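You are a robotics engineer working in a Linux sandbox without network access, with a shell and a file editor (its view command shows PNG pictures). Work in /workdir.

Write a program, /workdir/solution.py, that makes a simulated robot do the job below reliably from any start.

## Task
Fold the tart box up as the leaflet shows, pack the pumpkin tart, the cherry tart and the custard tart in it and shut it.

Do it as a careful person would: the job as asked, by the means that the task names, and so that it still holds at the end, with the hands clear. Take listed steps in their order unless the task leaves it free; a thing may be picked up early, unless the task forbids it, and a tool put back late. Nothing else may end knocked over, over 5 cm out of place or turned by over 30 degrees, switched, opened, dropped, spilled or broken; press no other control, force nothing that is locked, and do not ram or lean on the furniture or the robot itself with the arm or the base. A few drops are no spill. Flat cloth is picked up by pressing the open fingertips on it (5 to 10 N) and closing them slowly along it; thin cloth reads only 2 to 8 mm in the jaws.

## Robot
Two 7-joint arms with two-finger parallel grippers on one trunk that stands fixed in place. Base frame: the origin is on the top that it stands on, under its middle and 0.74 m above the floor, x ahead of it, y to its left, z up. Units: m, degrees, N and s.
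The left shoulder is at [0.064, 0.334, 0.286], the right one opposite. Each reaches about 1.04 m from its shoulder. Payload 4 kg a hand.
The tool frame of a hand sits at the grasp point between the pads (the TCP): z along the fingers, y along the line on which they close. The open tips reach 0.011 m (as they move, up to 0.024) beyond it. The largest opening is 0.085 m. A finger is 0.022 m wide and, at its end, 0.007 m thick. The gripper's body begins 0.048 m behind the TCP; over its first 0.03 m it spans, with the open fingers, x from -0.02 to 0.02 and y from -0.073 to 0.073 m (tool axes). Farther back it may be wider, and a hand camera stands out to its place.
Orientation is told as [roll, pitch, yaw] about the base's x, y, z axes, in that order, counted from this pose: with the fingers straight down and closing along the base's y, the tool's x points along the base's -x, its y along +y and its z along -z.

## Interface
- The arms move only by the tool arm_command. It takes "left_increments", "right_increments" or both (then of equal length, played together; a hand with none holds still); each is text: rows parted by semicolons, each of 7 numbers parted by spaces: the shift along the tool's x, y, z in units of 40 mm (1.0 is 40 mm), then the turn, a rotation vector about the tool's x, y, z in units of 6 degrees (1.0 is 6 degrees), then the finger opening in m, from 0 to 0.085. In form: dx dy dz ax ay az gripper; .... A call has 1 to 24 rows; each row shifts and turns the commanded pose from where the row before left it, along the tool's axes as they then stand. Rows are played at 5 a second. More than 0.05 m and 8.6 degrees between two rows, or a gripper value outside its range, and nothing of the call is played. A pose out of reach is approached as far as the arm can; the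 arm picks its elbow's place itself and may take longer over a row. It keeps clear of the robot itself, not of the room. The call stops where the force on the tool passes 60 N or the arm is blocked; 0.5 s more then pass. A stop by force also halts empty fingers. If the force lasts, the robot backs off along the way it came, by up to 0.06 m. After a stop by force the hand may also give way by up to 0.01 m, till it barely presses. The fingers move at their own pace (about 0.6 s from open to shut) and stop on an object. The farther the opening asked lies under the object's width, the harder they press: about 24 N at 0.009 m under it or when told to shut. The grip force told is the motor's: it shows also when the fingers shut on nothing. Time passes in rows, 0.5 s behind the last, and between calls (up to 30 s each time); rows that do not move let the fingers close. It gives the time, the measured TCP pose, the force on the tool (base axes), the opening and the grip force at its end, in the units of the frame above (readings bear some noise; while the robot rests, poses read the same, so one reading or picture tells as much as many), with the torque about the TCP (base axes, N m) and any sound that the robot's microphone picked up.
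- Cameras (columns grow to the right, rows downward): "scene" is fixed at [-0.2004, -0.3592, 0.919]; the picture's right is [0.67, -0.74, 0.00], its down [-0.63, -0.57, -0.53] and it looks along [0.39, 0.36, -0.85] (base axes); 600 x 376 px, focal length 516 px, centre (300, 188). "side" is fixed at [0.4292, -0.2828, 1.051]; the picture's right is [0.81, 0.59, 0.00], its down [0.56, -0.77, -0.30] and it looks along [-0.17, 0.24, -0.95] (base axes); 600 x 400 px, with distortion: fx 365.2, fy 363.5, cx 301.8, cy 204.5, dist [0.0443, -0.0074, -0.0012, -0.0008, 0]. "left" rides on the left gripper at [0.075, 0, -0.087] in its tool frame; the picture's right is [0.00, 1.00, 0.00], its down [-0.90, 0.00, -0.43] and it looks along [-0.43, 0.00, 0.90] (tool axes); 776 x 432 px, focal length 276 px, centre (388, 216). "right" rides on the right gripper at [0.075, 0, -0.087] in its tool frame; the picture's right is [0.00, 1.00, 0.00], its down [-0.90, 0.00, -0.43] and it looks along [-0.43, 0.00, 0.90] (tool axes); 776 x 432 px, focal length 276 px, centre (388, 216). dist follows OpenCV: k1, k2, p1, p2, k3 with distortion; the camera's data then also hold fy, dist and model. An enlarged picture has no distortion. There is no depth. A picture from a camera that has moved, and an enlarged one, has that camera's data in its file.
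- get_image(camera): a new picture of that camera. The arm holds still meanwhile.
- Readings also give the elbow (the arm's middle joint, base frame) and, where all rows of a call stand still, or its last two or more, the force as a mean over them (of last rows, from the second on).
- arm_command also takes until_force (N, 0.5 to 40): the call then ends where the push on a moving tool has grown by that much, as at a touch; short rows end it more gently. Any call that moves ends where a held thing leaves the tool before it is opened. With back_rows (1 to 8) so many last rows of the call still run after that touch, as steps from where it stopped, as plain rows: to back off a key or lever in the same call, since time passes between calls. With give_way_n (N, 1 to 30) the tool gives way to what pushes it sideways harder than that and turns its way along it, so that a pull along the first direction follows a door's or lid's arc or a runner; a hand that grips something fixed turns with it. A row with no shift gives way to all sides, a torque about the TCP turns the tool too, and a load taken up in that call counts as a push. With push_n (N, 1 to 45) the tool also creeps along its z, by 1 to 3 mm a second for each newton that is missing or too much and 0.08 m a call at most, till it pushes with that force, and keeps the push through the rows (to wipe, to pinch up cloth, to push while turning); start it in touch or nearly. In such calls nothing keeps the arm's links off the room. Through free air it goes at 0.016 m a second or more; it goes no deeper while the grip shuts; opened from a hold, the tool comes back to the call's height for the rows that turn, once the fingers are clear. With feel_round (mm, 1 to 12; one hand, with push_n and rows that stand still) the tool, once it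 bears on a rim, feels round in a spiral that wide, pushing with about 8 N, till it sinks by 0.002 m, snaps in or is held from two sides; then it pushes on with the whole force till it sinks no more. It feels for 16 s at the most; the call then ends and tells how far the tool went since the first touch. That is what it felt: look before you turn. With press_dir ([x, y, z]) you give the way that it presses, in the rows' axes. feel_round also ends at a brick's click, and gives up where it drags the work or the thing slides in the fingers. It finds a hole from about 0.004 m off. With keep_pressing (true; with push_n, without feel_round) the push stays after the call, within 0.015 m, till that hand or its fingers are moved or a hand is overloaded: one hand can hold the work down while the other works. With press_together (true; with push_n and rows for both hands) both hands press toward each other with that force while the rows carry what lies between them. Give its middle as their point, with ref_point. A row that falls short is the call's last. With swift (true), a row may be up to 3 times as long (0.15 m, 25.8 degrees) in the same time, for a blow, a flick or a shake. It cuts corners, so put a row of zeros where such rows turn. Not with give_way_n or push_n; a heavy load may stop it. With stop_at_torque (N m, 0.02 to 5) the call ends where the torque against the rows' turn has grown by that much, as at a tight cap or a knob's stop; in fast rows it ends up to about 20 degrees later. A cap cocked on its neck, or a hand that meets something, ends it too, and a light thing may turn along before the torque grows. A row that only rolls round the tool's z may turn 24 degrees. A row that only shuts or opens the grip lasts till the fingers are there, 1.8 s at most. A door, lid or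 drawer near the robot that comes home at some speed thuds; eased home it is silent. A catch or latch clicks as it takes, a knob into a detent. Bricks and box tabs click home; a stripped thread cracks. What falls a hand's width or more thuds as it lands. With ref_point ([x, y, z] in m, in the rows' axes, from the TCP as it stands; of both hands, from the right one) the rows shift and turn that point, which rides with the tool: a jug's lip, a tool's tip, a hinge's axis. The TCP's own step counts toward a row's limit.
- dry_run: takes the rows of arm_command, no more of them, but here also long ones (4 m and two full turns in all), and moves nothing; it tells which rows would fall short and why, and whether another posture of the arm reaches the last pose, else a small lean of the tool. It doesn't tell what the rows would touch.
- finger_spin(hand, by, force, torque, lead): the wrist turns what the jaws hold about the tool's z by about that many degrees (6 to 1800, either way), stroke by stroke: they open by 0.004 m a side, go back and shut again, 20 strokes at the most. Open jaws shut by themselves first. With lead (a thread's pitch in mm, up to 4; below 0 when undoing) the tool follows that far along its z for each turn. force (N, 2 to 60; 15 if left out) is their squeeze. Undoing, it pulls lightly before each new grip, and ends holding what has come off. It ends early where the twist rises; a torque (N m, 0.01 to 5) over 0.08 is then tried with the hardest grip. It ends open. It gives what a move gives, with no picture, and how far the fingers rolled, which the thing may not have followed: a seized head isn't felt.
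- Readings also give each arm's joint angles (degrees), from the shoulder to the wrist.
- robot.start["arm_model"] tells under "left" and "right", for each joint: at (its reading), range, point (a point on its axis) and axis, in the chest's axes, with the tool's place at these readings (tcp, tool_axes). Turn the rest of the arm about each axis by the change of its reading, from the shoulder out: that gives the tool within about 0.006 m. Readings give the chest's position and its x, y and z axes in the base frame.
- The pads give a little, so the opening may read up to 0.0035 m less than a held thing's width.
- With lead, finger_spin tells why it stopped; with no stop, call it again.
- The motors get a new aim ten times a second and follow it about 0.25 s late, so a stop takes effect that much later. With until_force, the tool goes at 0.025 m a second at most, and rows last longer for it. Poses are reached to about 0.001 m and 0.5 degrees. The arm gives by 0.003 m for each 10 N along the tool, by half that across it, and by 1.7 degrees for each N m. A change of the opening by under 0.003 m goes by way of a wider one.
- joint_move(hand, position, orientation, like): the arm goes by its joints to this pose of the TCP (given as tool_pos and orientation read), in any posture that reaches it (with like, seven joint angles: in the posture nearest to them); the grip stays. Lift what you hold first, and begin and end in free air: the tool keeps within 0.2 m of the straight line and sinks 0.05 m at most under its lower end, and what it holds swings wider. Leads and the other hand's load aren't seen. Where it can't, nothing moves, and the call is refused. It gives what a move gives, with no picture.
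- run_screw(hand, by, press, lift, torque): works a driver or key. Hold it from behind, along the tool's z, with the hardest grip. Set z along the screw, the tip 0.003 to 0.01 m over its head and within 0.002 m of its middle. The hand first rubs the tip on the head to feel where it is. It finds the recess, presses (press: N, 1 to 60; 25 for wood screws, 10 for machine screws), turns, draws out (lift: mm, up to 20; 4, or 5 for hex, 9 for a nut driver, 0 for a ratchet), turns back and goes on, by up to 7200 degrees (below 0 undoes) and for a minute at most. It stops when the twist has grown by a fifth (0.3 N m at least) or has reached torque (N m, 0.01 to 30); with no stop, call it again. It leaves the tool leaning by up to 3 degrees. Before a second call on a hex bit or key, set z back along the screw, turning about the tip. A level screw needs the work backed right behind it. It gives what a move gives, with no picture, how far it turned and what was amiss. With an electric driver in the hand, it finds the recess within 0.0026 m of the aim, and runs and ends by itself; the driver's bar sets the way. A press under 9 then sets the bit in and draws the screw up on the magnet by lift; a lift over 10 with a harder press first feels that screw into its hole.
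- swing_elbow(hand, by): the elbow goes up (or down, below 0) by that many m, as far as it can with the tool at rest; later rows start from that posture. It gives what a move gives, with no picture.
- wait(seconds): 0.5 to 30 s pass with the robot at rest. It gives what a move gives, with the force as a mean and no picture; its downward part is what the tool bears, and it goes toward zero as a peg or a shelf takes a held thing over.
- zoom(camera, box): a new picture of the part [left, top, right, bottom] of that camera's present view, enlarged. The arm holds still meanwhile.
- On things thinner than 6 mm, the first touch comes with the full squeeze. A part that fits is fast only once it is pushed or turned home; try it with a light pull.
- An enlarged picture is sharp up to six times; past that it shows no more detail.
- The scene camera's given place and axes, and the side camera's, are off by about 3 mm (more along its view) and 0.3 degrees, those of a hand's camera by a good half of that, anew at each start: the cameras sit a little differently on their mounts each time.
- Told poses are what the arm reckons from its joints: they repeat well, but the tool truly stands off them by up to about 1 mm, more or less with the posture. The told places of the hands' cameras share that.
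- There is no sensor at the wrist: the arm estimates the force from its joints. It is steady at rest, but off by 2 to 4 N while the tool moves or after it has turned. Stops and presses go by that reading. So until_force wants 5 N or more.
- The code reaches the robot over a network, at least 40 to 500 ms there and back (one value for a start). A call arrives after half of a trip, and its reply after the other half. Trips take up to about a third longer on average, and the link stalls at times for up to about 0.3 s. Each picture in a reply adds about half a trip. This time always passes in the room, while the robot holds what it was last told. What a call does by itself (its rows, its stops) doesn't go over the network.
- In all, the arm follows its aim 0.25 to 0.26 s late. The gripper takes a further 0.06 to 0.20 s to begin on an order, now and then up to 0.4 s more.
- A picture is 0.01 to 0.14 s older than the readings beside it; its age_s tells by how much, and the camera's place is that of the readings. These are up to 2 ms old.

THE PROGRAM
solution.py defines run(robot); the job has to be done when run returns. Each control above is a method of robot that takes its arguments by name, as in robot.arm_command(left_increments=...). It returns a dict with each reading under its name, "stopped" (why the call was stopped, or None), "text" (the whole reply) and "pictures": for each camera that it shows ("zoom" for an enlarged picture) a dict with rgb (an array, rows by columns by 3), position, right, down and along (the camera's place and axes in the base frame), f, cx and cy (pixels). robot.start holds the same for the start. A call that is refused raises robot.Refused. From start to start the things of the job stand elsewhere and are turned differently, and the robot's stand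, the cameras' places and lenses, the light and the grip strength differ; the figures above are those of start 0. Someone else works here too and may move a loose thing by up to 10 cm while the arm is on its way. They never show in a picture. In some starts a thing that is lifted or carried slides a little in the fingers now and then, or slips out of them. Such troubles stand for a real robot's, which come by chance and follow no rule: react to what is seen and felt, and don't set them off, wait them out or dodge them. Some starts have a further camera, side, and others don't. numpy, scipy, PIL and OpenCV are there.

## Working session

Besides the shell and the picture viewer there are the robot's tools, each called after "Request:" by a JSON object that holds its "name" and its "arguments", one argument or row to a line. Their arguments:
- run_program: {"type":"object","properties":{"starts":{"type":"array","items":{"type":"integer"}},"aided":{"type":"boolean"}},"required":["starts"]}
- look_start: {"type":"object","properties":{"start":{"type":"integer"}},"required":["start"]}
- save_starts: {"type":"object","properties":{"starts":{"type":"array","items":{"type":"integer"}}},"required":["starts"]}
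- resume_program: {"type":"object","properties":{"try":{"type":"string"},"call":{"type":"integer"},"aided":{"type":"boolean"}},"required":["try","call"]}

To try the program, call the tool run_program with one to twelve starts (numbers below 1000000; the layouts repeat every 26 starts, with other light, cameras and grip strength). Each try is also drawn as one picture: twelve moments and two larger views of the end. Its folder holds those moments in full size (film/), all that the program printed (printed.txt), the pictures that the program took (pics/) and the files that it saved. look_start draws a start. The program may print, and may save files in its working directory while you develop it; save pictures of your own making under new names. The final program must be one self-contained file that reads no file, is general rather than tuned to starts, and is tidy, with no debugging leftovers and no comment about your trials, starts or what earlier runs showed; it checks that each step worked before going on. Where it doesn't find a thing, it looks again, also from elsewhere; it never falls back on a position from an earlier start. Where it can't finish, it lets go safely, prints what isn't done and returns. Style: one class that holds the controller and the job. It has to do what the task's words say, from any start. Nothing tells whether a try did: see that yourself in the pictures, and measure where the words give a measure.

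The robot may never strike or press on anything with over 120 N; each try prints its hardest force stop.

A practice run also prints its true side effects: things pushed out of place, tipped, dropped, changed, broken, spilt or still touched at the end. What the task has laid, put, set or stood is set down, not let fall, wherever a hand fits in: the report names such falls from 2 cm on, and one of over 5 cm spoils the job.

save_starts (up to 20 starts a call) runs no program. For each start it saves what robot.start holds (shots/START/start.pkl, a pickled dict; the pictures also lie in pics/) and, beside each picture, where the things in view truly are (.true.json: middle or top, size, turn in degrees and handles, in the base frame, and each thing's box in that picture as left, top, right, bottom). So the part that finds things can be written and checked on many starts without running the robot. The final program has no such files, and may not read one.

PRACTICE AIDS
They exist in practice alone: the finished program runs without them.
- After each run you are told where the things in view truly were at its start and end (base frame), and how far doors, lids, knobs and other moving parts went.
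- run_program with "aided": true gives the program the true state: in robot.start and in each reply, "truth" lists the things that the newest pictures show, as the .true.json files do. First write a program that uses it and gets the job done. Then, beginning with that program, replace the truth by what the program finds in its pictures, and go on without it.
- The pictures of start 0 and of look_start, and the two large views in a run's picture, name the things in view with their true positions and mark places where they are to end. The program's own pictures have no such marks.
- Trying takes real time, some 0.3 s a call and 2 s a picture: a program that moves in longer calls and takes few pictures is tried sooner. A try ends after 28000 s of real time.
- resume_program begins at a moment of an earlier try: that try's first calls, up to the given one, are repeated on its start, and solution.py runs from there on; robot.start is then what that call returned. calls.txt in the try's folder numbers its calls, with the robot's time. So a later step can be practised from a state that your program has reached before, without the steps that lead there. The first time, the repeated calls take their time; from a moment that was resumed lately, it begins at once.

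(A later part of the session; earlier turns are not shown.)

```bash
cd /workdir; grep -l -i "click" runs/*/trace.txt runs/*/printed.txt 2>/dev/null | head -5; grep -h -i "click" runs/*/printed.txt | cut -c1-200 | head -5; cat dev/devsub.py | cut -c1-220; tail -22 runs/084_start164/trace.txt | cut -c1-150
```

```text
runs/047_start7/trace.txt
runs/048_start0/trace.txt
runs/048_start1/trace.txt
runs/053_start7/trace.txt
runs/055_start28/trace.txt


import pickle, time, traceback, inspect, os
np.set_printoptions(precision=1, suppress=True, linewidth=250)
TN = {'left side': ('side', -1), 'right side': ('side', 1), 'left front ear': ('front ear', -1), 'right front ear': ('front ear', 1),
      'left back ear': ('back ear', -1), 'right back ear': ('back ear', 1), 'front wall': 'front', 'wall top': 'rim', 'inner wall': 'inner',
      'back wall': 'back', 'lid': 'lid', 'left lid wing': ('wing', -1), 'right lid wing': ('wing', 1), 'lid flap': 'flap'}
SH = {n: (n if isinstance(n, str) else ''.join(w[0] for w in n[0].split()) + '+-'[n[1] < 0]) for n in CREASES}
def fl(f, names=None): return ' '.join(f'{SH[n]}={f[n]:.0f}' for n in (CREASES if names is None else names) if n in f and (names is not None or abs(f[n]) > 2.5))
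def true_pose(T):
    b = T['tart box']; A = []; Bq = []
    for n, l in (('left side', (-84, 0)), ('right side', (84, 0)), ('front wall', (0, -76.5)), ('back wall', (0, 76.5))):
        if n in T: A.append(l); Bq.append(np.array(T[n]['pivot'][:2]) * 1000)
    A = np.array(A + [(0, 0)], float); Bq = np.array(Bq + [np.array(b['centre'][:2]) * 1000]); a = np.radians(b['yaw']); A0 = A - A.mean(0); B0 = Bq - Bq.mean(0)
    r = A0 @ np.array([[np.cos(a), np.sin(a)], [-np.sin(a), np.cos(a)]]); a += (r[:, 0] * B0[:, 1] - r[:, 1] * B0[:, 0]).sum() / ((A0 ** 2).sum() + 3400)
    c = Bq.mean(0) - A.mean(0) @ np.array([[np.cos(a), np.sin(a)], [-np.sin(a), np.cos(a)]])
    return np.array([*c, np.degrees(a)])


class Dev(TartBoxPacker):
    def __init__(s, robot):
        s.n = 0; s.T = {}; s.recs = []; s.metas = {}; s.lf = open('log.txt', 'w'); s.tf = open('trace.txt', 'w'); s.t0 = time.time(); s.cur = ''
        super().__init__(robot)
    def log(s, *a):
        print(f'[{s.n} t{s.state["time"]:.0f}]', *a, file=s.lf, flush=True); print('##', *a, file=s.tf, flush=True)
    def call(s, name, **a):
        try: r = super().call(name, **a)
        except s.robot.Refused as e:
            s.n += 1; s.log('REFUSED', name, str(e)[:300]); raise
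        s.n += 1
        s.elb = min(s.elb, s.reading('right', 'elbow')[1])
        if name != 'get_image': s.T = {}
        for t in r.get('truth') or []:
            if name == 'get_image': s.T[t['name'].replace('tart box ', '')] = t
        who = [f.function for f in inspect.stack(0)[1:7] if f.function not in ('move', 'play', 'call', 'attempt', 'run')][:2]
        out = []
        for h in HANDS:
            if f'{h}_increments' in a or a.get('hand') == h or name == 'wait':
                m = s.measured(h); p = fingertips(m); F = s.reading(h, 'force')
                if s.pose is not None: p = in_box(p, s.pose); F = F @ yawed(s.pose[2])
                el = s.reading(h, 'elbow') * 1000 - s.arm_line(h, m)[1]
                out.append(f'{h[0]} {p} F{F} g{m.grip:.1f} el{np.linalg.norm(el):.0f} q{s.reading(h, "joint angles")[2]:.0f}')
        note = ' | '.join(l for l in r['text'].split('\n') if re.search('stopped|reach|heard|short|fell|slid', l))[:260]
        if name not in ('get_image', 'zoom'): print(s.n, f't{r["time"]:.0f}', '<'.join(who), *out, note, file=s.tf, flush=True)
        if re.search('heard', note): s.log('heard', note[note.index('heard'):][:60])
        return r
    def snap(s, hand):
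        pic = s.call('get_image', camera=hand)['pictures'][hand]; v = s.to_view(hand, pic)
        s.metas[id(v.colour)] = dict(n=s.n, hand=hand, pic={k: x for k, x in pic.items() if k != 'rgb'},
                                     r={k: x for k, x in s.state.items() if k.startswith(('left_', 'right_', 'time'))}, T=dict(s.T))
        return v
    def dump(s):
        pickle.dump(s.recs, open('recs.pkl', 'wb'))
        pickle.dump({k: getattr(s, k) for k in KEEP}, open(f'state.pkl', 'wb'))
    def truth(s):
        pose = true_pose(s.T) if 'tart box' in s.T else None
        return pose, {TN[n]: float(t['now']) for n, t in s.T.items() if n in TN}
    def see_box(s, views, worked, trust=3):
        rec = dict(step=s.cur, views=[s.metas[id(v.colour)] for v in views], pose=s.pose.copy(), folds=dict(s.folds), worked=worked, trust=trust,
                   err=s.mount_error.copy(), info=s.mount_information.copy(), tint=dict(s.card_tint), tarts=dict(s.tarts))
        tp, tf = s.truth(); rec.update(tp=tp, tf=tf, T=dict(s.T)); s.recs.append(rec)
        fit, sure = super().see_box(views, worked, trust); pose, folds = fit.pose, fit.folds; s.dbg = f'a{fit.agreement:.2f} d{fit.doubt:.1f}'
        if tp is not None:
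            d = pose - tp; d[2] = wrap(d[2]); tp[2] = pose[2] - d[2]; mv = tp - rec['pose']
            s.log(f'  look mv{mv} err{d}', fl({n: folds[n] - tf[n] for n in tf if abs(folds[n] - tf[n]) > 3}), s.dbg, '' if sure else 'UNSURE', '| true ' + fl(tf, worked) if worked else '',
                  f'tilt {s.T["tart box"]["tilt"]}' if s.T['tart box'].get('tilt') else '')
            if USE_TRUTH: return fit._replace(pose=tp, folds={**folds, **tf}, agreement=1), True
        else: s.log(f'  look mv{pose - rec["pose"]}', s.dbg, '' if sure else 'UNSURE', '| seen ' + fl(folds, worked) if worked else '')
        return fit, sure
    def jump(s, hand, place):
        q = s.reading(hand, 'joint angles'); super().jump(hand, place)
        if s.n > 3: print('## UNWIND', hand, q[:3].round(), s.reading(hand, 'joint angles')[:3].round(), file=s.tf)
    def take_stock(s):
        super().take_stock(); s.log('stock', s.pose, 'board', s.board, {k: v[:2] for k, v in s.tarts.items()})
        pickle.dump({k: getattr(s, k) for k in KEEP}, open('map.pkl', 'wb'))
    def plan_moves(s, steps):
        t = time.time(); total, plan = super().plan_moves(steps)
        s.log(f'plan {len(steps)} cost {total:.1f} moves {sum(len(m) for _, m in plan.values())} {time.time() - t:.0f}s'); return total, plan
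    def shift_box(s, hand, hold, route):
        s.log('shift', hand, fingertips(hold)[:2], 'to', route[-1]); return super().shift_box(hand, hold, route)
    def make_room(s, steps):
        hand, way, keys = r = super().make_room(steps)
        s.log('  way', hand, [w is way for w in steps[0].ways].index(True), [k is keys for k in way.helps].index(True) if keys else '',
              'slack %.0f' % s.best_ways(steps[0], s.folds, s.pose[None])[0][0]); return r
    def attempt(s, steps):
        s.cur = steps[0].name; s.log('STEP', s.cur); s.dump()
        try: ok = super().attempt(steps)
        except Trouble as e:
            s.log('TROUBLE', e, '<'.join(f'{f.name}' for f in traceback.extract_tb(e.__traceback__)[:1:-1][:4])); s.bad += 1
            if s.bad > MAX_BAD: raise SystemExit
            raise
        if not ok:
            s.log('FAILED', fl(s.folds)); s.bad += 1
            if s.bad > MAX_BAD: raise SystemExit
        return ok
    bad = 0; elb = 0; dbg = ''


KEEP = ('pose', 'board', 'tarts', 'free', 'table', 'room', 'folds', 'mount_error', 'mount_information', 'card_tint')


def run(robot):
    P = Dev(robot)
    try: P.run()
    except SystemExit: P.log('gave up')
    except Exception: P.log('CRASH', traceback.format_exc()[-900:])
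    P.log('END', fl(P.folds), 'real %.0f' % (time.time() - P.t0), 'elbow', P.elb, 'MB', __import__('resource').getrusage(0).ru_maxrss >> 10); P.dump()
##  ask in-43 z33 g35 | in-42.6 out-78.2 z34.7 g35.6 F [-0.7  2.2] front=76 rim=55 inner=70 s+=92 s-=92 fe+=89 fe-=89 sum 21
20 t432 played<<module> l [-10.4 -64.8   5.4] F[1.2 1.  3.1] g25.6 el19 q8 
##  ask in-53 z5 g25 | in-52.0 out-77.6 z5.4 g25.6 F [1.  3.1] front=88 rim=72 inner=94 s+=92 s-=92 fe+=90 fe-=90 sum 74
22 t433 played<<module> l [ -9.9 -73.1   4.9] F[-0.3 -1.3  0.6] g9.2 el20 q8 
##  ask in-72 z5 g0 | in-68.5 out-77.7 z4.9 g9.2 F [-1.3  0.6] front=90 rim=70 inner=110 s+=92 s-=92 fe+=90 fe-=90 sum 90
24 t435 played<<module> l [ -9.8 -73.3  19.7] F[ 0.7 -0.1 -0.1] g14.8 el20 q8 
##  ask in-66 z20 g14 | in-65.9 out-80.7 z19.7 g14.8 F [-0.1 -0.1] front=89 rim=70 inner=102 s+=92 s-=92 fe+=90 fe-=90 sum 80
26 t438 played<<module> l [-10.1 -74.1  19.7] F[ 1.4 -0.7 -0.9] g11.2 el22 q9 
##  ask in-70 z20 g5 | in-68.5 out-79.7 z19.7 g11.2 F [-0.7 -0.9] front=90 rim=71 inner=107 s+=92 s-=92 fe+=90 fe-=90 sum 87
28 t440 played<<module> l [-10.3 -72.8  14.3] F[ 0.9 -0.6  0.4] g10.8 el20 q8 
##  ask in-70 z14 g5 | in-67.4 out-78.2 z14.3 g10.8 F [-0.6  0.4] front=90 rim=71 inner=107 s+=92 s-=92 fe+=90 fe-=90 sum 88
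30 t441 played<<module> l [-10.  -73.5   8. ] F[-0.7 -2.7 -0.3] g9.2 el20 q8 
##  ask in-70 z8 g5 | in-68.9 out-78.1 z8.0 g9.2 F [-2.7 -0.3] front=90 rim=71 inner=109 s+=92 s-=92 fe+=90 fe-=90 sum 90
32 t442 played<<module> l [-10.  -72.9   5.7] F[ 1.9 -2.5  6.7] g9.2 el19 q8 
##  ask in-70 z2 g5 | in-68.3 out-77.5 z5.7 g9.2 F [-2.5  6.7] front=90 rim=71 inner=109 s+=92 s-=92 fe+=90 fe-=90 sum 90
34 t444 set_grip<<module> l [-10.  -72.9   6.6] F[0.5 2.  1.5] g30.4 el19 q8 
## open ask in-58 z3 g30 | in-57.7 out-88.1 z6.6 g30.4 F [2.  1.5] front=90 rim=70 inner=108 s+=92 s-=92 fe+=90 fe-=90 sum 88
36 t446 played<<module> l [ -9.7 -73.2  54.9] F[ 1.1 -0.5  0. ] g0.0 el19 q8 
##  ask in-73 z54 g0 | in-73.2 out-73.2 z54.9 g0.0 F [-0.5  0. ] front=90 rim=70 inner=108 s+=92 s-=92 fe+=90 fe-=90 sum 88
38 t447 feel_down<<module> l [-10.  -72.5  43.9] F[ 2.5 -3.7 16.3] g0.0 el19 q8 
## end ask in-73 z35 g0 | in-72.5 out-72.5 z43.9 g0.0 F [-3.7 16.3] front=90 rim=71 inner=107 s+=92 s-=92 fe+=90 fe-=90 sum 88
## s+=92 s-=92 fe+=90 fe-=90 be+=90 be-=92 front=90 rim=71 inner=107 [-1.  -0.6 -0.1]
```

```bash
cd /workdir; grep -h -i -B1 "click" runs/04[78]*/trace.txt runs/05*/trace.txt runs/06*/trace.txt | cut -c1-200 | head -14; grep -c -i click runs/069*/trace.txt; grep -h "true front" runs/069*/log.txt | sed 's/.*| true//' | cut -c1-60; cat runs/072_start164/log.txt | tail -3 | cut -c1-150
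```

```text
202 t357 fold l [-10.2 -72.4  53.9] F[0.4 1.  1.7] g0.0 el85 
203 t358 feel_down<fold l [-10.5 -72.6  43.3] F[ 5.2  2.4 23.7] g0.0 el84 heard: click, click
## heard heard: click, click
--
167 t355 fold r [ -9.2 -70.2  56.3] F[ 1.2  0.3 -1.9] g0.0 el101 
168 t357 feel_down<fold r [ -9.4 -69.6  43.2] F[-3.9  0.4 15.2] g0.0 el99 heard: click, click
## heard heard: click, click
--
156 t324 fold l [  9.6 -72.8  53.8] F[0.9 1.1 0.5] g0.0 el9 
157 t326 feel_down<fold l [  9.3 -71.3  43.2] F[ 1.9 -2.  20.5] g0.0 el9 heard: click, click
## heard heard: click, click
--
##  [-10.3 -72.8  53.9] F [ 1.1 -0.9  0. ] g0.0 front=90 rim=71 inner=108 s+=88 fe+=90 fe-=90 [-0.8  0.1 -0.1]
224 t380 feel_down<fold l [-10.1 -72.2  43.8] F[ 1.  -0.   2.7] g0.0 el113 heard: click, click | stopped in row 1 (left hand): the force on the tool changed by as much as was asked; the commanded pose
runs/069_start131/trace.txt:2
runs/069_start132/trace.txt:0
runs/069_start133/trace.txt:2
runs/069_start136/trace.txt:2
runs/069_start137/trace.txt:2
runs/069_start147/trace.txt:2
runs/069_start149/trace.txt:0
runs/069_start150/trace.txt:2
runs/069_start152/trace.txt:2
runs/069_start154/trace.txt:2
 front=89 rim=83 inner=96 
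 front=89 rim=77 inner=102 
 front=89 rim=84 inner=95 
 front=89 rim=84 inner=95 
 front=89 rim=83 inner=96 
 front=89 rim=83 inner=96 
 front=89 rim=82 inner=97 
 front=89 rim=87 inner=92 
 front=89 rim=83 inner=96 
[264 t421] TROUBLE the inner wall did not go down fold
[264 t421] gave up
[264 t421] END s+=81 s-=81 fe+=88 fe-=87 be+=92 be-=102 real 924 elbow -0.467 MB 378
```

View /workdir/runs/084_start164/film.png

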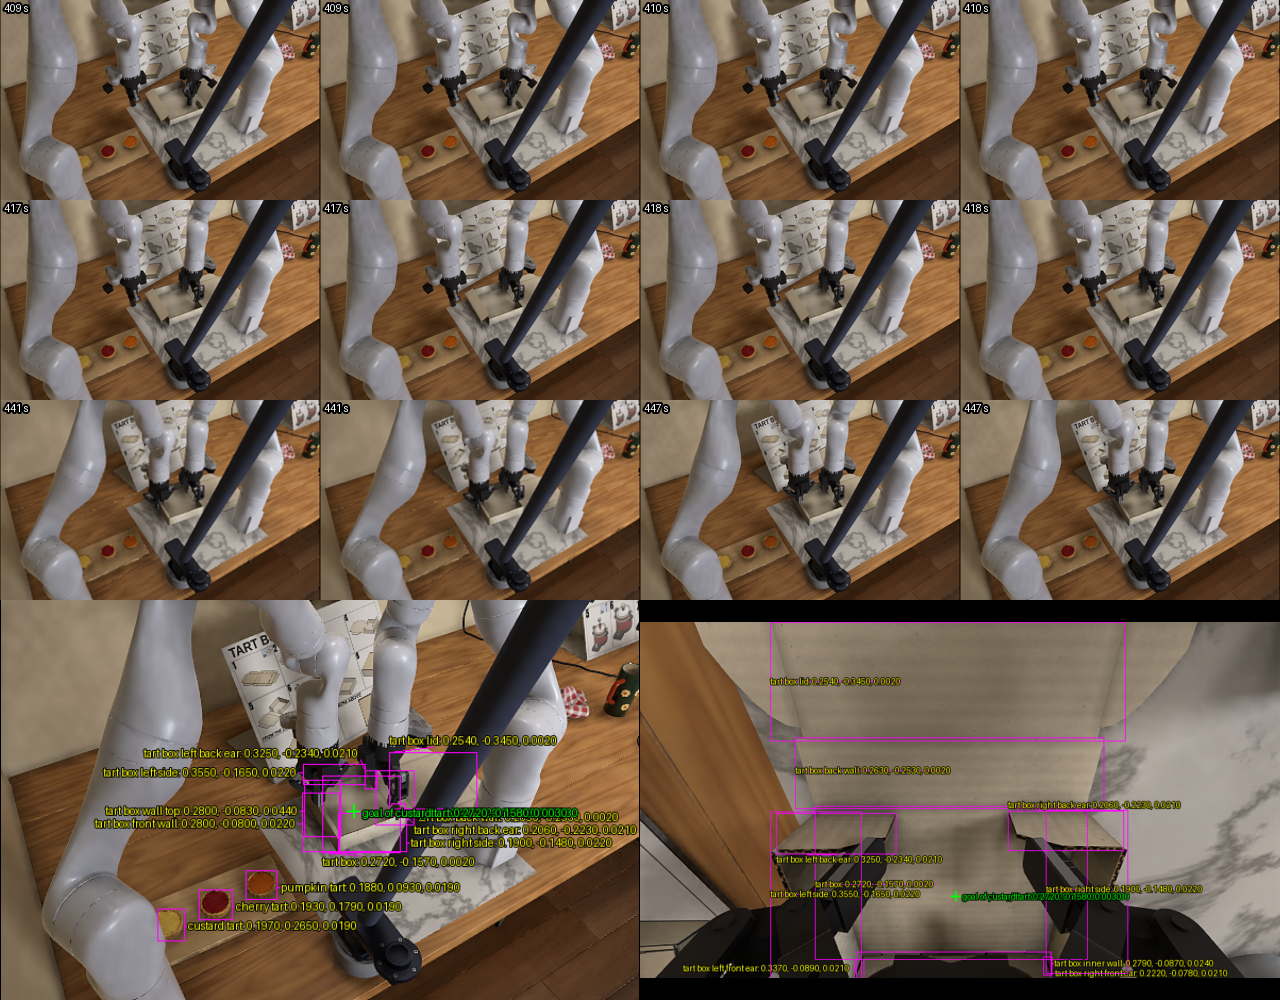

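```bash
cd /workdir; for d in runs/0[5-7]*/; do [ -f $d/trace.txt ] || continue; n=$(grep -c "feel_down<fold [lr] \[ *-\?[0-9.]* *-[67][0-9]" $d/trace.txt); [ $n -gt 0 ] && echo "$d $(grep "feel_down<fold [lr] \[ *-\?[0-9.]* *-[67][0-9]" $d/trace.txt | cut -d' ' -f4- | sed 's/stopped in row.*asked.*/UF/; s/g0.0 el[0-9]*//; s/q-\?[0-9]*//' | cut -c1-90| tr '\n' ';') $(grep -h 'true front' $d/log.txt | sed 's/.*| true//' | tr '\n' ';')"; done | cut -c6-170
```

```text
053_start7/ l [-10.1 -72.2  43.8] F[ 1.  -0.   2.7]  heard: click, click | UF;  front=89 inner=97 ;
055_start28/ r [ -9.8 -72.2  43.3] F[-3.7 -2.2 15.8]  heard: click, click;  front=0 rim=-0 inner=-0 s+=82 s-=81 fe+=89 fe-=86 ; front=0 rim=-0 inner=-0 s+=82 s-=81 f
055_start29/ r [-10.6 -72.8  34.5] F[-0.   0.3  0.6]  ;r [-10.1 -74.   34.8] F[-0.   0.2  0.1]  ;r [ -9.9 -73.1  35. ] F[0.6 1.6 0.9]  ;r [ -9.6 -72.8  35. ] F[ 0.3 
055_start30/ l [ 10.2 -71.7  43.7] F[1.2 0.1 4.1]  heard: click, click | UF;  front=0 rim=0 inner=0 s+=81 s-=82 fe+=90 fe-=88 ; front=0 rim=0 inner=0 s+=81 s-=82 fe+
055_start31/ r [-11.3 -72.   42.8] F[-6.2 -1.5 16.9]  heard: click, click;  front=30 inner=15 tilt 20; front=41 rim=42 inner=23 s+=82 s-=80 fe+=86 fe-=87 ; front=89 
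055_start33/ l [-10.2 -73.   43.8] F[1.5 0.2 3.7]  heard: click, click | UF;  front=89 inner=97 ;
055_start34/ l [ -9.5 -72.5  34.6] F[-0.7 -0.7 -0.7]  ;l [-10.  -73.   35.6] F[-1.2 -0.7 -0.8]  ;l [ 10.5 -72.7  34.1] F[ 0.3 -0.1  0.5]  ;l [ 10.9 -73.2  34.4] F[ 0
055_start43/ r [  9.4 -73.2  35. ] F[-0.5 -2.4  0. ]  ;r [ 10.4 -72.7  34.4] F[3.4 1.  0.3]  ;  front=51 inner=32 ; front=47 rim=56 inner=32 s+=81 s-=82 fe+=89 fe-=9
055_start48/ r [ -9.2 -71.7  43. ] F[-0.5 -4.8 19.4]  ;  front=50 inner=33 ; front=40 rim=59 inner=28 s+=81 s-=82 fe+=88 fe-=89 ; front=39 rim=60 inner=28 s+=81 s-=8
055_start50/ l [-11.1 -72.2  43.2] F[ 3.8  0.  20.9]  heard: click, click;  front=89 inner=95 ;
061_start28/ r [-10.  -71.   43.1] F[-3.5 -0.8 18.1]  heard: click, click; 
062_start29/ r [ -9.8 -73.8  42.6] F[-4.8 -1.9 19.9]  heard: click, click; 
063_start43/ l [ -9.  -72.9  43.3] F[ 0.1 -0.6  3.8]  heard: click, click | UF; 
064_start53/ l [ -9.9 -71.5  43.1] F[ 4.7 -2.  18. ]   heard: click, click;  front=89 rim=82 inner=97 ;
064_start58/ r [ 10.2 -69.4  43. ] F[-5.8 -1.4 19.5]   heard: click, click;  front=89 rim=83 inner=96 ;
064_start59/ l [ -9.5 -72.3  43. ] F[ 2.8  2.  21. ]   heard: click, click;  front=89 rim=84 inner=95 ;
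064_start60/ l [ -9.9 -71.4  43.4] F[ 3.6 -2.6 18.5]   heard: click, click;  front=89 rim=83 inner=96 ;
064_start74/ l [ -9.1 -73.6  43.2] F[-1.7  1.5 23. ]   heard: click, click;  front=89 rim=85 inner=94 ;
064_start76/ l [ -9.6 -74.1  43.8] F[-1.4 -1.   2.9]   heard: click, click | UF;  front=89 rim=83 inner=96 ;
064_start77/ r [-10.4 -72.6  43.4] F[-3.8 -2.3 20.1]   heard: click, click;  front=89 rim=82 inner=97 ;
065_start55/ r [ 10.3 -72.   43.5] F[-4.  -0.6 16.1]   heard: click, click; 
066_start55/ r [  9.7 -71.3  43.4] F[-4.3 -2.3 16.7]   heard: click, click;  front=52 rim=55 inner=12 ; front=89 rim=82 inner=97 ;
067_start78/ r [ 10.  -72.5  43.3] F[-3.5 -1.2 16. ]   heard: click, click;  front=52 rim=53 inner=25 ; front=89 rim=82 inner=97 ;
067_start87/ r [ 10.8 -72.   43.4] F[-4.7 -1.  17.2]   heard: click, click;  front=89 rim=82 inner=97 ;
067_start88/ r [ -9.6 -71.7  43.1] F[-2.3 -0.2 12.8]   heard: click, click;  front=51 rim=47 inner=19 ; front=89 rim=81 inner=98 ;
067_start89/ r [ 11.7 -71.2  43.3] F[-1.8 -1.7 17.1]   heard: click, click;  front=89 rim=82 inner=97 ;
067_start90/ r [-10.3 -72.1  43.5] F[-5.2 -1.8 13.2]   heard: click, click;  front=89 rim=81 inner=98 ;
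067_start91/ r [  9.6 -72.4  43.9] F[ 5.3 -0.2 18.2]   heard: click, click;  front=51 rim=50 inner=16 ; front=89 rim=83 inner=96 ;
067_start92/ l [ 10.1 -73.8  43.8] F[ 1.  -0.2  3. ]   heard: click, click | UF;  front=89 rim=82 inner=97 ;
067_start97/ l [-11.  -73.4  43.1] F[ 1.8  3.9 21.8]   heard: click, click;  front=89 rim=82 inner=97 ;
067_start98/ l [ -9.9 -72.3  43.5] F[ 2.8 -0.8 21.7]   heard: click, click;  front=89 rim=84 inner=94 ;
068_start108/ r [-10.  -72.7  43.3] F[-3.1  0.7 20.1]   heard: click, click;  front=89 rim=83 inner=96 ;
068_start109/ r [-10.2 -72.7  43.5] F[ 4.8 -0.7 14.5]   heard: click, click;  front=89 rim=82 inner=97 ;
068_start112/ l [ -9.4 -71.6  43.3] F[ 2.6 -3.6 15.8]   heard: click, click;  front=89 rim=82 inner=97 ;
068_start113/ l [ -9.8 -71.9  43.1] F[ 3.1  3.5 20.6]   heard: click, click;  front=89 rim=85 inner=94 ;
068_start119/ r [ -9.6 -73.1  43.3] F[-2.9  2.9 22.9]   heard: click, click;  front=89 rim=84 inner=95 ;
068_start120/ r [ -9.2 -74.7  43. ] F[-3.2 -1.  18.2]   heard: click, click;  front=89 rim=82 inner=97 ;
068_start122/ r [  9.7 -72.1  43.3] F[ 4.8  0.8 17.4]   heard: click, click;  front=89 rim=84 inner=95 ;
068_start125/ l [  9.7 -72.4  43.4] F[ 1.7  1.3 20.4]   heard: click, click;  front=89 rim=83 inner=96 ;
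068_start127/ r [  9.9 -72.9  43.2] F[ 5.6  0.4 16.5]   heard: click, click;  front=89 rim=82 inner=97 ;
069_start131/ l [ 10.1 -72.4  43.7] F[ 2.7  0.3 19. ]   heard: click, click;  front=89 rim=83 inner=96 ;
069_start133/ l [-11.4 -71.2  43.7] F[-0.2 -0.   1.8]   heard: click, click | UF;  front=89 rim=84 inner=95 ;
069_start136/ r [  9.6 -71.9  43.2] F[ 5.5  0.3 19.8]   heard: click, click;  front=89 rim=84 inner=95 ;
069_start137/ l [ -9.9 -72.4  43.3] F[ 4.7  2.4 23. ]   heard: click, click;  front=89 rim=83 inner=96 ;
069_start147/ l [-10.  -72.9  43.6] F[0.3 1.8 1.8]   heard: click, click | UF;  front=89 rim=83 inner=96 ;
069_start150/ l [-11.4 -72.8  44.1] F[1.2 0.8 2.8]   heard: click, click | UF;  front=89 rim=82 inner=97 ;
069_start152/ l [-10.1 -71.7  43. ] F[ 2.1  2.3 23.3]   heard: click, click;  front=89 rim=87 inner=92 ;
069_start154/ l [-10.3 -72.5  43.2] F[-0.3  0.3  2.6]   heard: click, click | UF;  front=89 rim=83 inner=96 ;
072_start181/ r [-10.5 -71.3  43.2] F[-3.9  0.5 20.9]   heard: click, click;  front=89 rim=83 inner=96 ;
074_start164/ l [-10.6 -71.2  42.6] F[ 1.9 -2.9 13.5]   heard: click, click; 
075_start164/ l [-10.2 -73.1  35.2] F[-2.8  0.6 -0.6]   ; 
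078_start164/ l [ -9.7 -73.4  35. ] F[0.3 0.  0. ]   ; 
```

```bash
cd /workdir; grep -n -A45 "STEP the front wall" runs/069_start132/trace.txt | cut -c1-170 | head -60; tail -3 runs/069_start149/log.txt | cut -c1-200; grep -i "heard" runs/071_start1*/calls.txt | head -3; head -c 600 runs/071_start156/calls.txt
```

```text
147:## STEP the front wall
148-## shift right [-84. -25.] to [189.4 132.2 268. ]
149-157 t357 travel<travel_alone l [101.1  71.9 281.3] F[ 0.1 -1.4  0.6] g0.0 el6 q4 r [-184.4 -162.1  183.7] F[-0.7  2.9 -3.3] g30.0 el12 q20 
150-158 t360 travel<travel_alone l [174.7 171.4 243.3] F[-0.8 -0.7 -0.8] g0.0 el14 q12 r [-139.1  -94.9  126.9] F[-0.   2.7 -2.5] g30.0 el2 q3 
151-159 t362 travel<travel_alone l [181.6 181.8 239.9] F[-0.6  1.5 -2.1] g0.0 el15 q13 r [-99.2 -34.1  75.4] F[ 0.4  1.8 -0.4] g30.0 el50 q-17 
152-##   look mv[-0.2  0.6  0.3] err[ 0.2 -0.1 -0.2]  a0.96 d0.9   
153-162 t365 travel<travel_alone l [181.6 181.  239.9] F[-0.9  1.3 -2.4] g0.0 el15 q13 r [-83.9 -24.1  66.8] F[-0.   0.9 -1.8] g30.0 el48 q-15 
154-163 t367 shift_box<shift_box r [-83.8 -26.2  11.9] F[-0.2  1.3  0.1] g30.0 el45 q-12 
155-164 t369 set_grip<shift_box r [-83.8 -26.2  11.6] F[ 0.5  1.4 -0.8] g3.0 el45 q-12 
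156-165 t372 carry<shift_box r [-85.8  89.3  11.8] F[-0.6  1.4 -1.4] g3.0 el2 q2 
157-166 t375 carry<shift_box r [-42.4 193.9  12. ] F[-1.2  4.4 -1.5] g3.3 el58 q20 
158-167 t377 carry<shift_box r [-11.5 193.1  12.2] F[-0.8  3.2 -2.3] g3.0 el84 q28 
159-168 t379 straighten<carry r [-11.6 193.4  12. ] F[-1.3  3.3 -1.4] g3.0 el7 q4 right hand out of reach, approached as far as the arm can: row 1
160-169 t381 set_grip<shift_box r [-11.5 193.4  12.7] F[-0.7  3.4 -4. ] g30.0 el9 q5 
161-170 t383 lift_hands<look r [-83.6 -24.  195. ] F[-4.  -3.  -3.8] g30.0 el7 q5 
162-##   look mv[ 2.2 -0.4  0.2] err[-0.9 -0.7 -0.3]  a0.92 d0.9   
163-##   way right 3 7 slack 18
164-173 t389 travel r [-11.  -59.1 149.8] F[-2.7 -3.1 -1.4] g0.0 el35 q-12 
165-174 t392 travel r [  16.6 -129.6   98.5] F[-1.2  0.9 -1.2] g0.0 el90 q-30 
166-175 t394 straighten<travel r [  16.6 -129.5   98.6] F[-1.2 -1.1 -1.3] g0.0 el70 q-24 right hand out of reach, approached as far as the arm can: row 1
167-176 t396 travel r [   9.6 -182.7   70.2] F[ 0.4  1.4 -0.6] g0.0 el106 q-33 
168-177 t397 straighten<travel r [   9.7 -182.4   70.2] F[-0.1  1.8 -0.5] g0.0 el48 q-15 right hand out of reach, approached as far as the arm can: row 1
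169-178 t400 travel l [-24.   50.4  73.4] F[-1.1  0.9  0. ] g0.0 el24 q-8 
170-##   look mv[0.9 0.7 0.3] err[ 0.4 -0.2 -0.4]  a0.87 d1.0   
171-181 t403 hold_down l [-25.1  50.3  11.3] F[-1.   0.1  1.4] g0.0 el20 q-5 
172-182 t405 feel_down<hold_down l [-24.9  50.6   3.1] F[0.2 0.8 2.5] g0.0 el19 q-4 stopped in row 1 (left hand): the force on the tool changed by as much as was asked; t
173-183 t406 hold_down l [-24.9  50.7   1.9] F[ 1.3  1.  42.1] g0.0 el20 q-4 
174-##   look mv[-0.4  0.2  0.4] err[ 0.5 -0.3 -0.5]  a0.91 d1.0   
175-186 t410 fold r [   9.6 -181.8    6.1] F[ 0.6 -0.2  1.5] g0.0 el49 q-13 
176-187 t411 feel_down<feel_table r [   9.9 -181.7   -1. ] F[-0.7 -0.2  0.7] g0.0 el49 q-13 stopped in row 1 (right hand): the force on the tool changed by as much as was
177-188 t414 fold r [  10.  -146.3   40. ] F[-0.1 -5.3  0.5] g0.0 el53 q-16 
178-189 t416 fold r [   9.9 -183.     6. ] F[-0.3  0.4 -0.1] g0.0 el53 q-14 
179-190 t418 fold r [   9.7 -135.3   35.4] F[-0.6 -5.  -0.3] g0.0 el53 q-15 
180-191 t421 fold r [ 10.  -61.5  47. ] F[ 0.1 -1.1  5.5] g0.0 el56 q-16 
181-192 t425 fold r [  9.6 -68.1  42.5] F[-1.8 -1.4  3.6] g40.7 el21 q9 
182-193 t427 fold r [  9.5 -56.4  32.8] F[-2.5 -3.6  6. ] g46.6 el20 q8 
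183-194 t428 fold r [  9.7 -59.9  20.6] F[-3.1 -3.4  5.6] g39.6 el20 q8 
184-195 t430 fold r [  9.3 -64.4   8.1] F[-2.9 -3.6  2.8] g28.1 el18 q8 
185-196 t432 fold r [ 10.2 -71.6   4.9] F[-3.6  1.  -1.8] g14.4 el21 q8 
186-## TROUBLE the inner wall did not go down fold
187-197 t434 set_grip<let_go r [ 10.4 -72.4   6. ] F[-3.5 -2.4 -3.7] g30.7 el19 q8 
188-198 t435 lift_hands<let_go r [ 10.9 -72.   96.2] F[-3.6 -2.2 -3.2] g30.7 el21 q10 
189-199 t437 lift_hands<let_go l [-27.4  48.2  78.7] F[ 2.6  0.4 -2.7] g0.0 el18 q-6 
190-200 t439 lift_hands<look l [-26.4  48.2 195.5] F[ 1.7 -0.1 -1.2] g0.0 el12 q-7 r [ 10.6 -72.  194.8] F[-2.8 -2.9 -3.6] g30.7 el16 q10 
191-##   look mv[-0.6  0.5  0.4] err[ 0.2 -0.8 -0.2] fe+=-6 fe-=-7 rim=4 inner=-4 a0.94 d0.8  | true front=89 rim=77 inner=102 
192-## STEP the right wing
numpy.exceptions.AxisError: axis 2 is out of bounds for array of dimension 1

[13 t18] END  real 55 elbow -0.361 MB 378
1 4.0 s joint_move
2 7.7 s joint_move
3 9.0 s arm_command
4 9.2 s get_image
5 9.6 s get_image
6 11.6 s arm_command
7 13.2 s arm_command
8 13.4 s get_image
9 13.7 s get_image
10 15.7 s arm_command
11 17.3 s arm_command
12 17.5 s get_image
13 17.8 s get_image
14 49.9 s arm_command
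15 52.2 s arm_command
16 53.8 s arm_command
17 53.9 s get_image
18 54.2 s get_image
19 55.5 s arm_command
20 56.8 s arm_command
21 58.2 s arm_command
22 59.5 s arm_command
23 62.8 s arm_command
24 64.8 s arm_command
25 64.9 s get_image
26 65.2 s get_image
27 68.0 s arm_command
28 69.2 s arm_command
29 70.8 s arm_comman
```

```bash
cd /workdir/tools; cat ed.py; sed -n 100,167p ../src/e_look.py; sed -n 282,286p ../src/a_head.py; sed -n 335,340p ../src/a_head.py
```

```text
def sub(f,a,b,n=1):
    f='/workdir/src/'+f if not f.startswith('/') else f
    s=open(f).read(); assert s.count(a)>=1,(f,a); assert n==0 or s.count(a)==n,(f,a,s.count(a)); open(f,'w').write(s.replace(a,b))
def between(f,a,b,new):
    f='/workdir/src/'+f if not f.startswith('/') else f
    s=open(f).read(); i=s.index(a); j=s.index(b,i+1) if b else len(s); open(f,'w').write(s[:i]+new+s[j:])
        if len(self.tarts) < len(TARTS):
            raise Trouble('not every tart was found')

    def free_at(self, point, radius):
        return self.free[near_points([point], radius)].all()

    def glance(self):
        """Makes sure, from where the hands are, that the box still lies where it did."""
        fit, _ = self.see_box([self.snap(hand) for hand in HANDS], {}, 30)
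        if fit.agreement < 0.45 or self.distance(self.pose, fit.pose) > 12:
            raise Trouble('the box is not where it was')
        self.pose = fit.pose

    def look(self, worked=()):
        """Lifts the hands and finds the box and its folds again, from elsewhere too if that leaves a doubt."""
        self.lift_hands(*HANDS, height=card_points(self.folds)[:, 2].max().clip(40, 140) + 150)
        views = [self.snap(hand) for hand in HANDS]
        fit, sure = self.see_box(views, worked)
        with contextlib.suppress(Trouble):
            while not sure and len(views) < 4:
                views.append(self.view_of(self.pose * (1, 1, 0), [view.origin for view in views]))
                fit, sure = self.see_box(views, worked)
        if fit.agreement < 0.6:
            views = self.survey()
            self.pose = self.find_box(views).pose
            fit, _ = self.see_box(views, worked)
        if fit.agreement < 0.55:
            raise Trouble('the box was not found')
        self.pose, self.folds = fit.pose, fit.folds
        return views

    @staticmethod
    def distance(one, two):
        return np.linalg.norm((one - two)[:2]) + 2.5 * abs(wrap(one[2] - two[2]))

    def see_box(self, views, worked, trust=3):
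        """The best fit of the box to these views, and whether they leave no doubt of it.

        `worked` holds the angles to which creases were to be folded; they may have stayed anywhere short of them.
        A fit that is not as expected has to beat one that is by the score `trust`.
        """
        def fit_from(pose, folds):
            fit = self.fit_box(views, pose, folds, slack)
            return fit._replace(score=fit.score - trust * differs(fit, self.pose, self.folds))

        def differs(fit, pose, folds):
            return self.distance(fit.pose, pose) > 7 or any(abs(fit.folds[name] - folds[name]) > 15 for name in worked)

        if is_locked(self.folds) and 'inner' not in worked:
            self.folds.update(LOCKED_FOLDS)
        slack = {name: 12.0 if name in worked else 4.0 if self.folds[name] > 10 else 1.0 for name in CREASES}
        fits = [fit_from(self.pose, self.folds)]
        if fits[0].agreement < 0.84:
            fits += [fit_from(self.pose + 13 * heading(self.pose[2] + way), self.folds) for way in range(0, 360, 45)]
        for half, spin, enough in ((44, 14, 0.78), (130, 44, 0.7)):
            if best_of(fits).agreement < enough:
                fits += [fit_from(pose, self.folds) for pose in self.search_box(
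                    views, self.pose[:2], np.array([half, half]), self.pose[2] + np.arange(-spin, spin, 2))]
        for _ in range(2 if worked else 0):
            best = fit_from(best_of(fits).pose, best_of(fits).folds)
            guesses = [{name: share * worked[name] for name in worked} for share in np.arange(10) / 8]
            fits = [best] + [fit for fit in fits if self.distance(fit.pose, best.pose) > 7] + [
                fit_from(best.pose, {**best.folds, **guess}) for guess in guesses]
        best = best_of(fits)
        lead = best.score - max([0] + [fit.score for fit in fits if differs(fit, best.pose, best.folds)])
        witnesses = sum(len(self.edges_in(view, best.pose, best.folds).index) > 50 for view in views)
        clear_lead = lead > (25 if differs(best, best.pose, self.folds) else 6)
        return best, best.agreement > 0.68 and best.doubt < 2.2 and clear_lead and witnesses > bool(worked)
def is_locked(folds):
    """Whether the front wall stands with the inner wall down behind it."""
    return min(folds['front'], folds['inner']) > 80


def on_map(values, points, coarseness=1):
    """The values that a map of the table top, or of the room above it, has at these points."""
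    cells = ((points - (*MAP_CORNER, 0)) / (coarseness * MAP_CELL) + 0.5).astype(int)[..., :values.ndim]
    return values.take(np.ravel_multi_index(np.moveaxis(cells, -1, 0), values.shape, mode='clip'))
```

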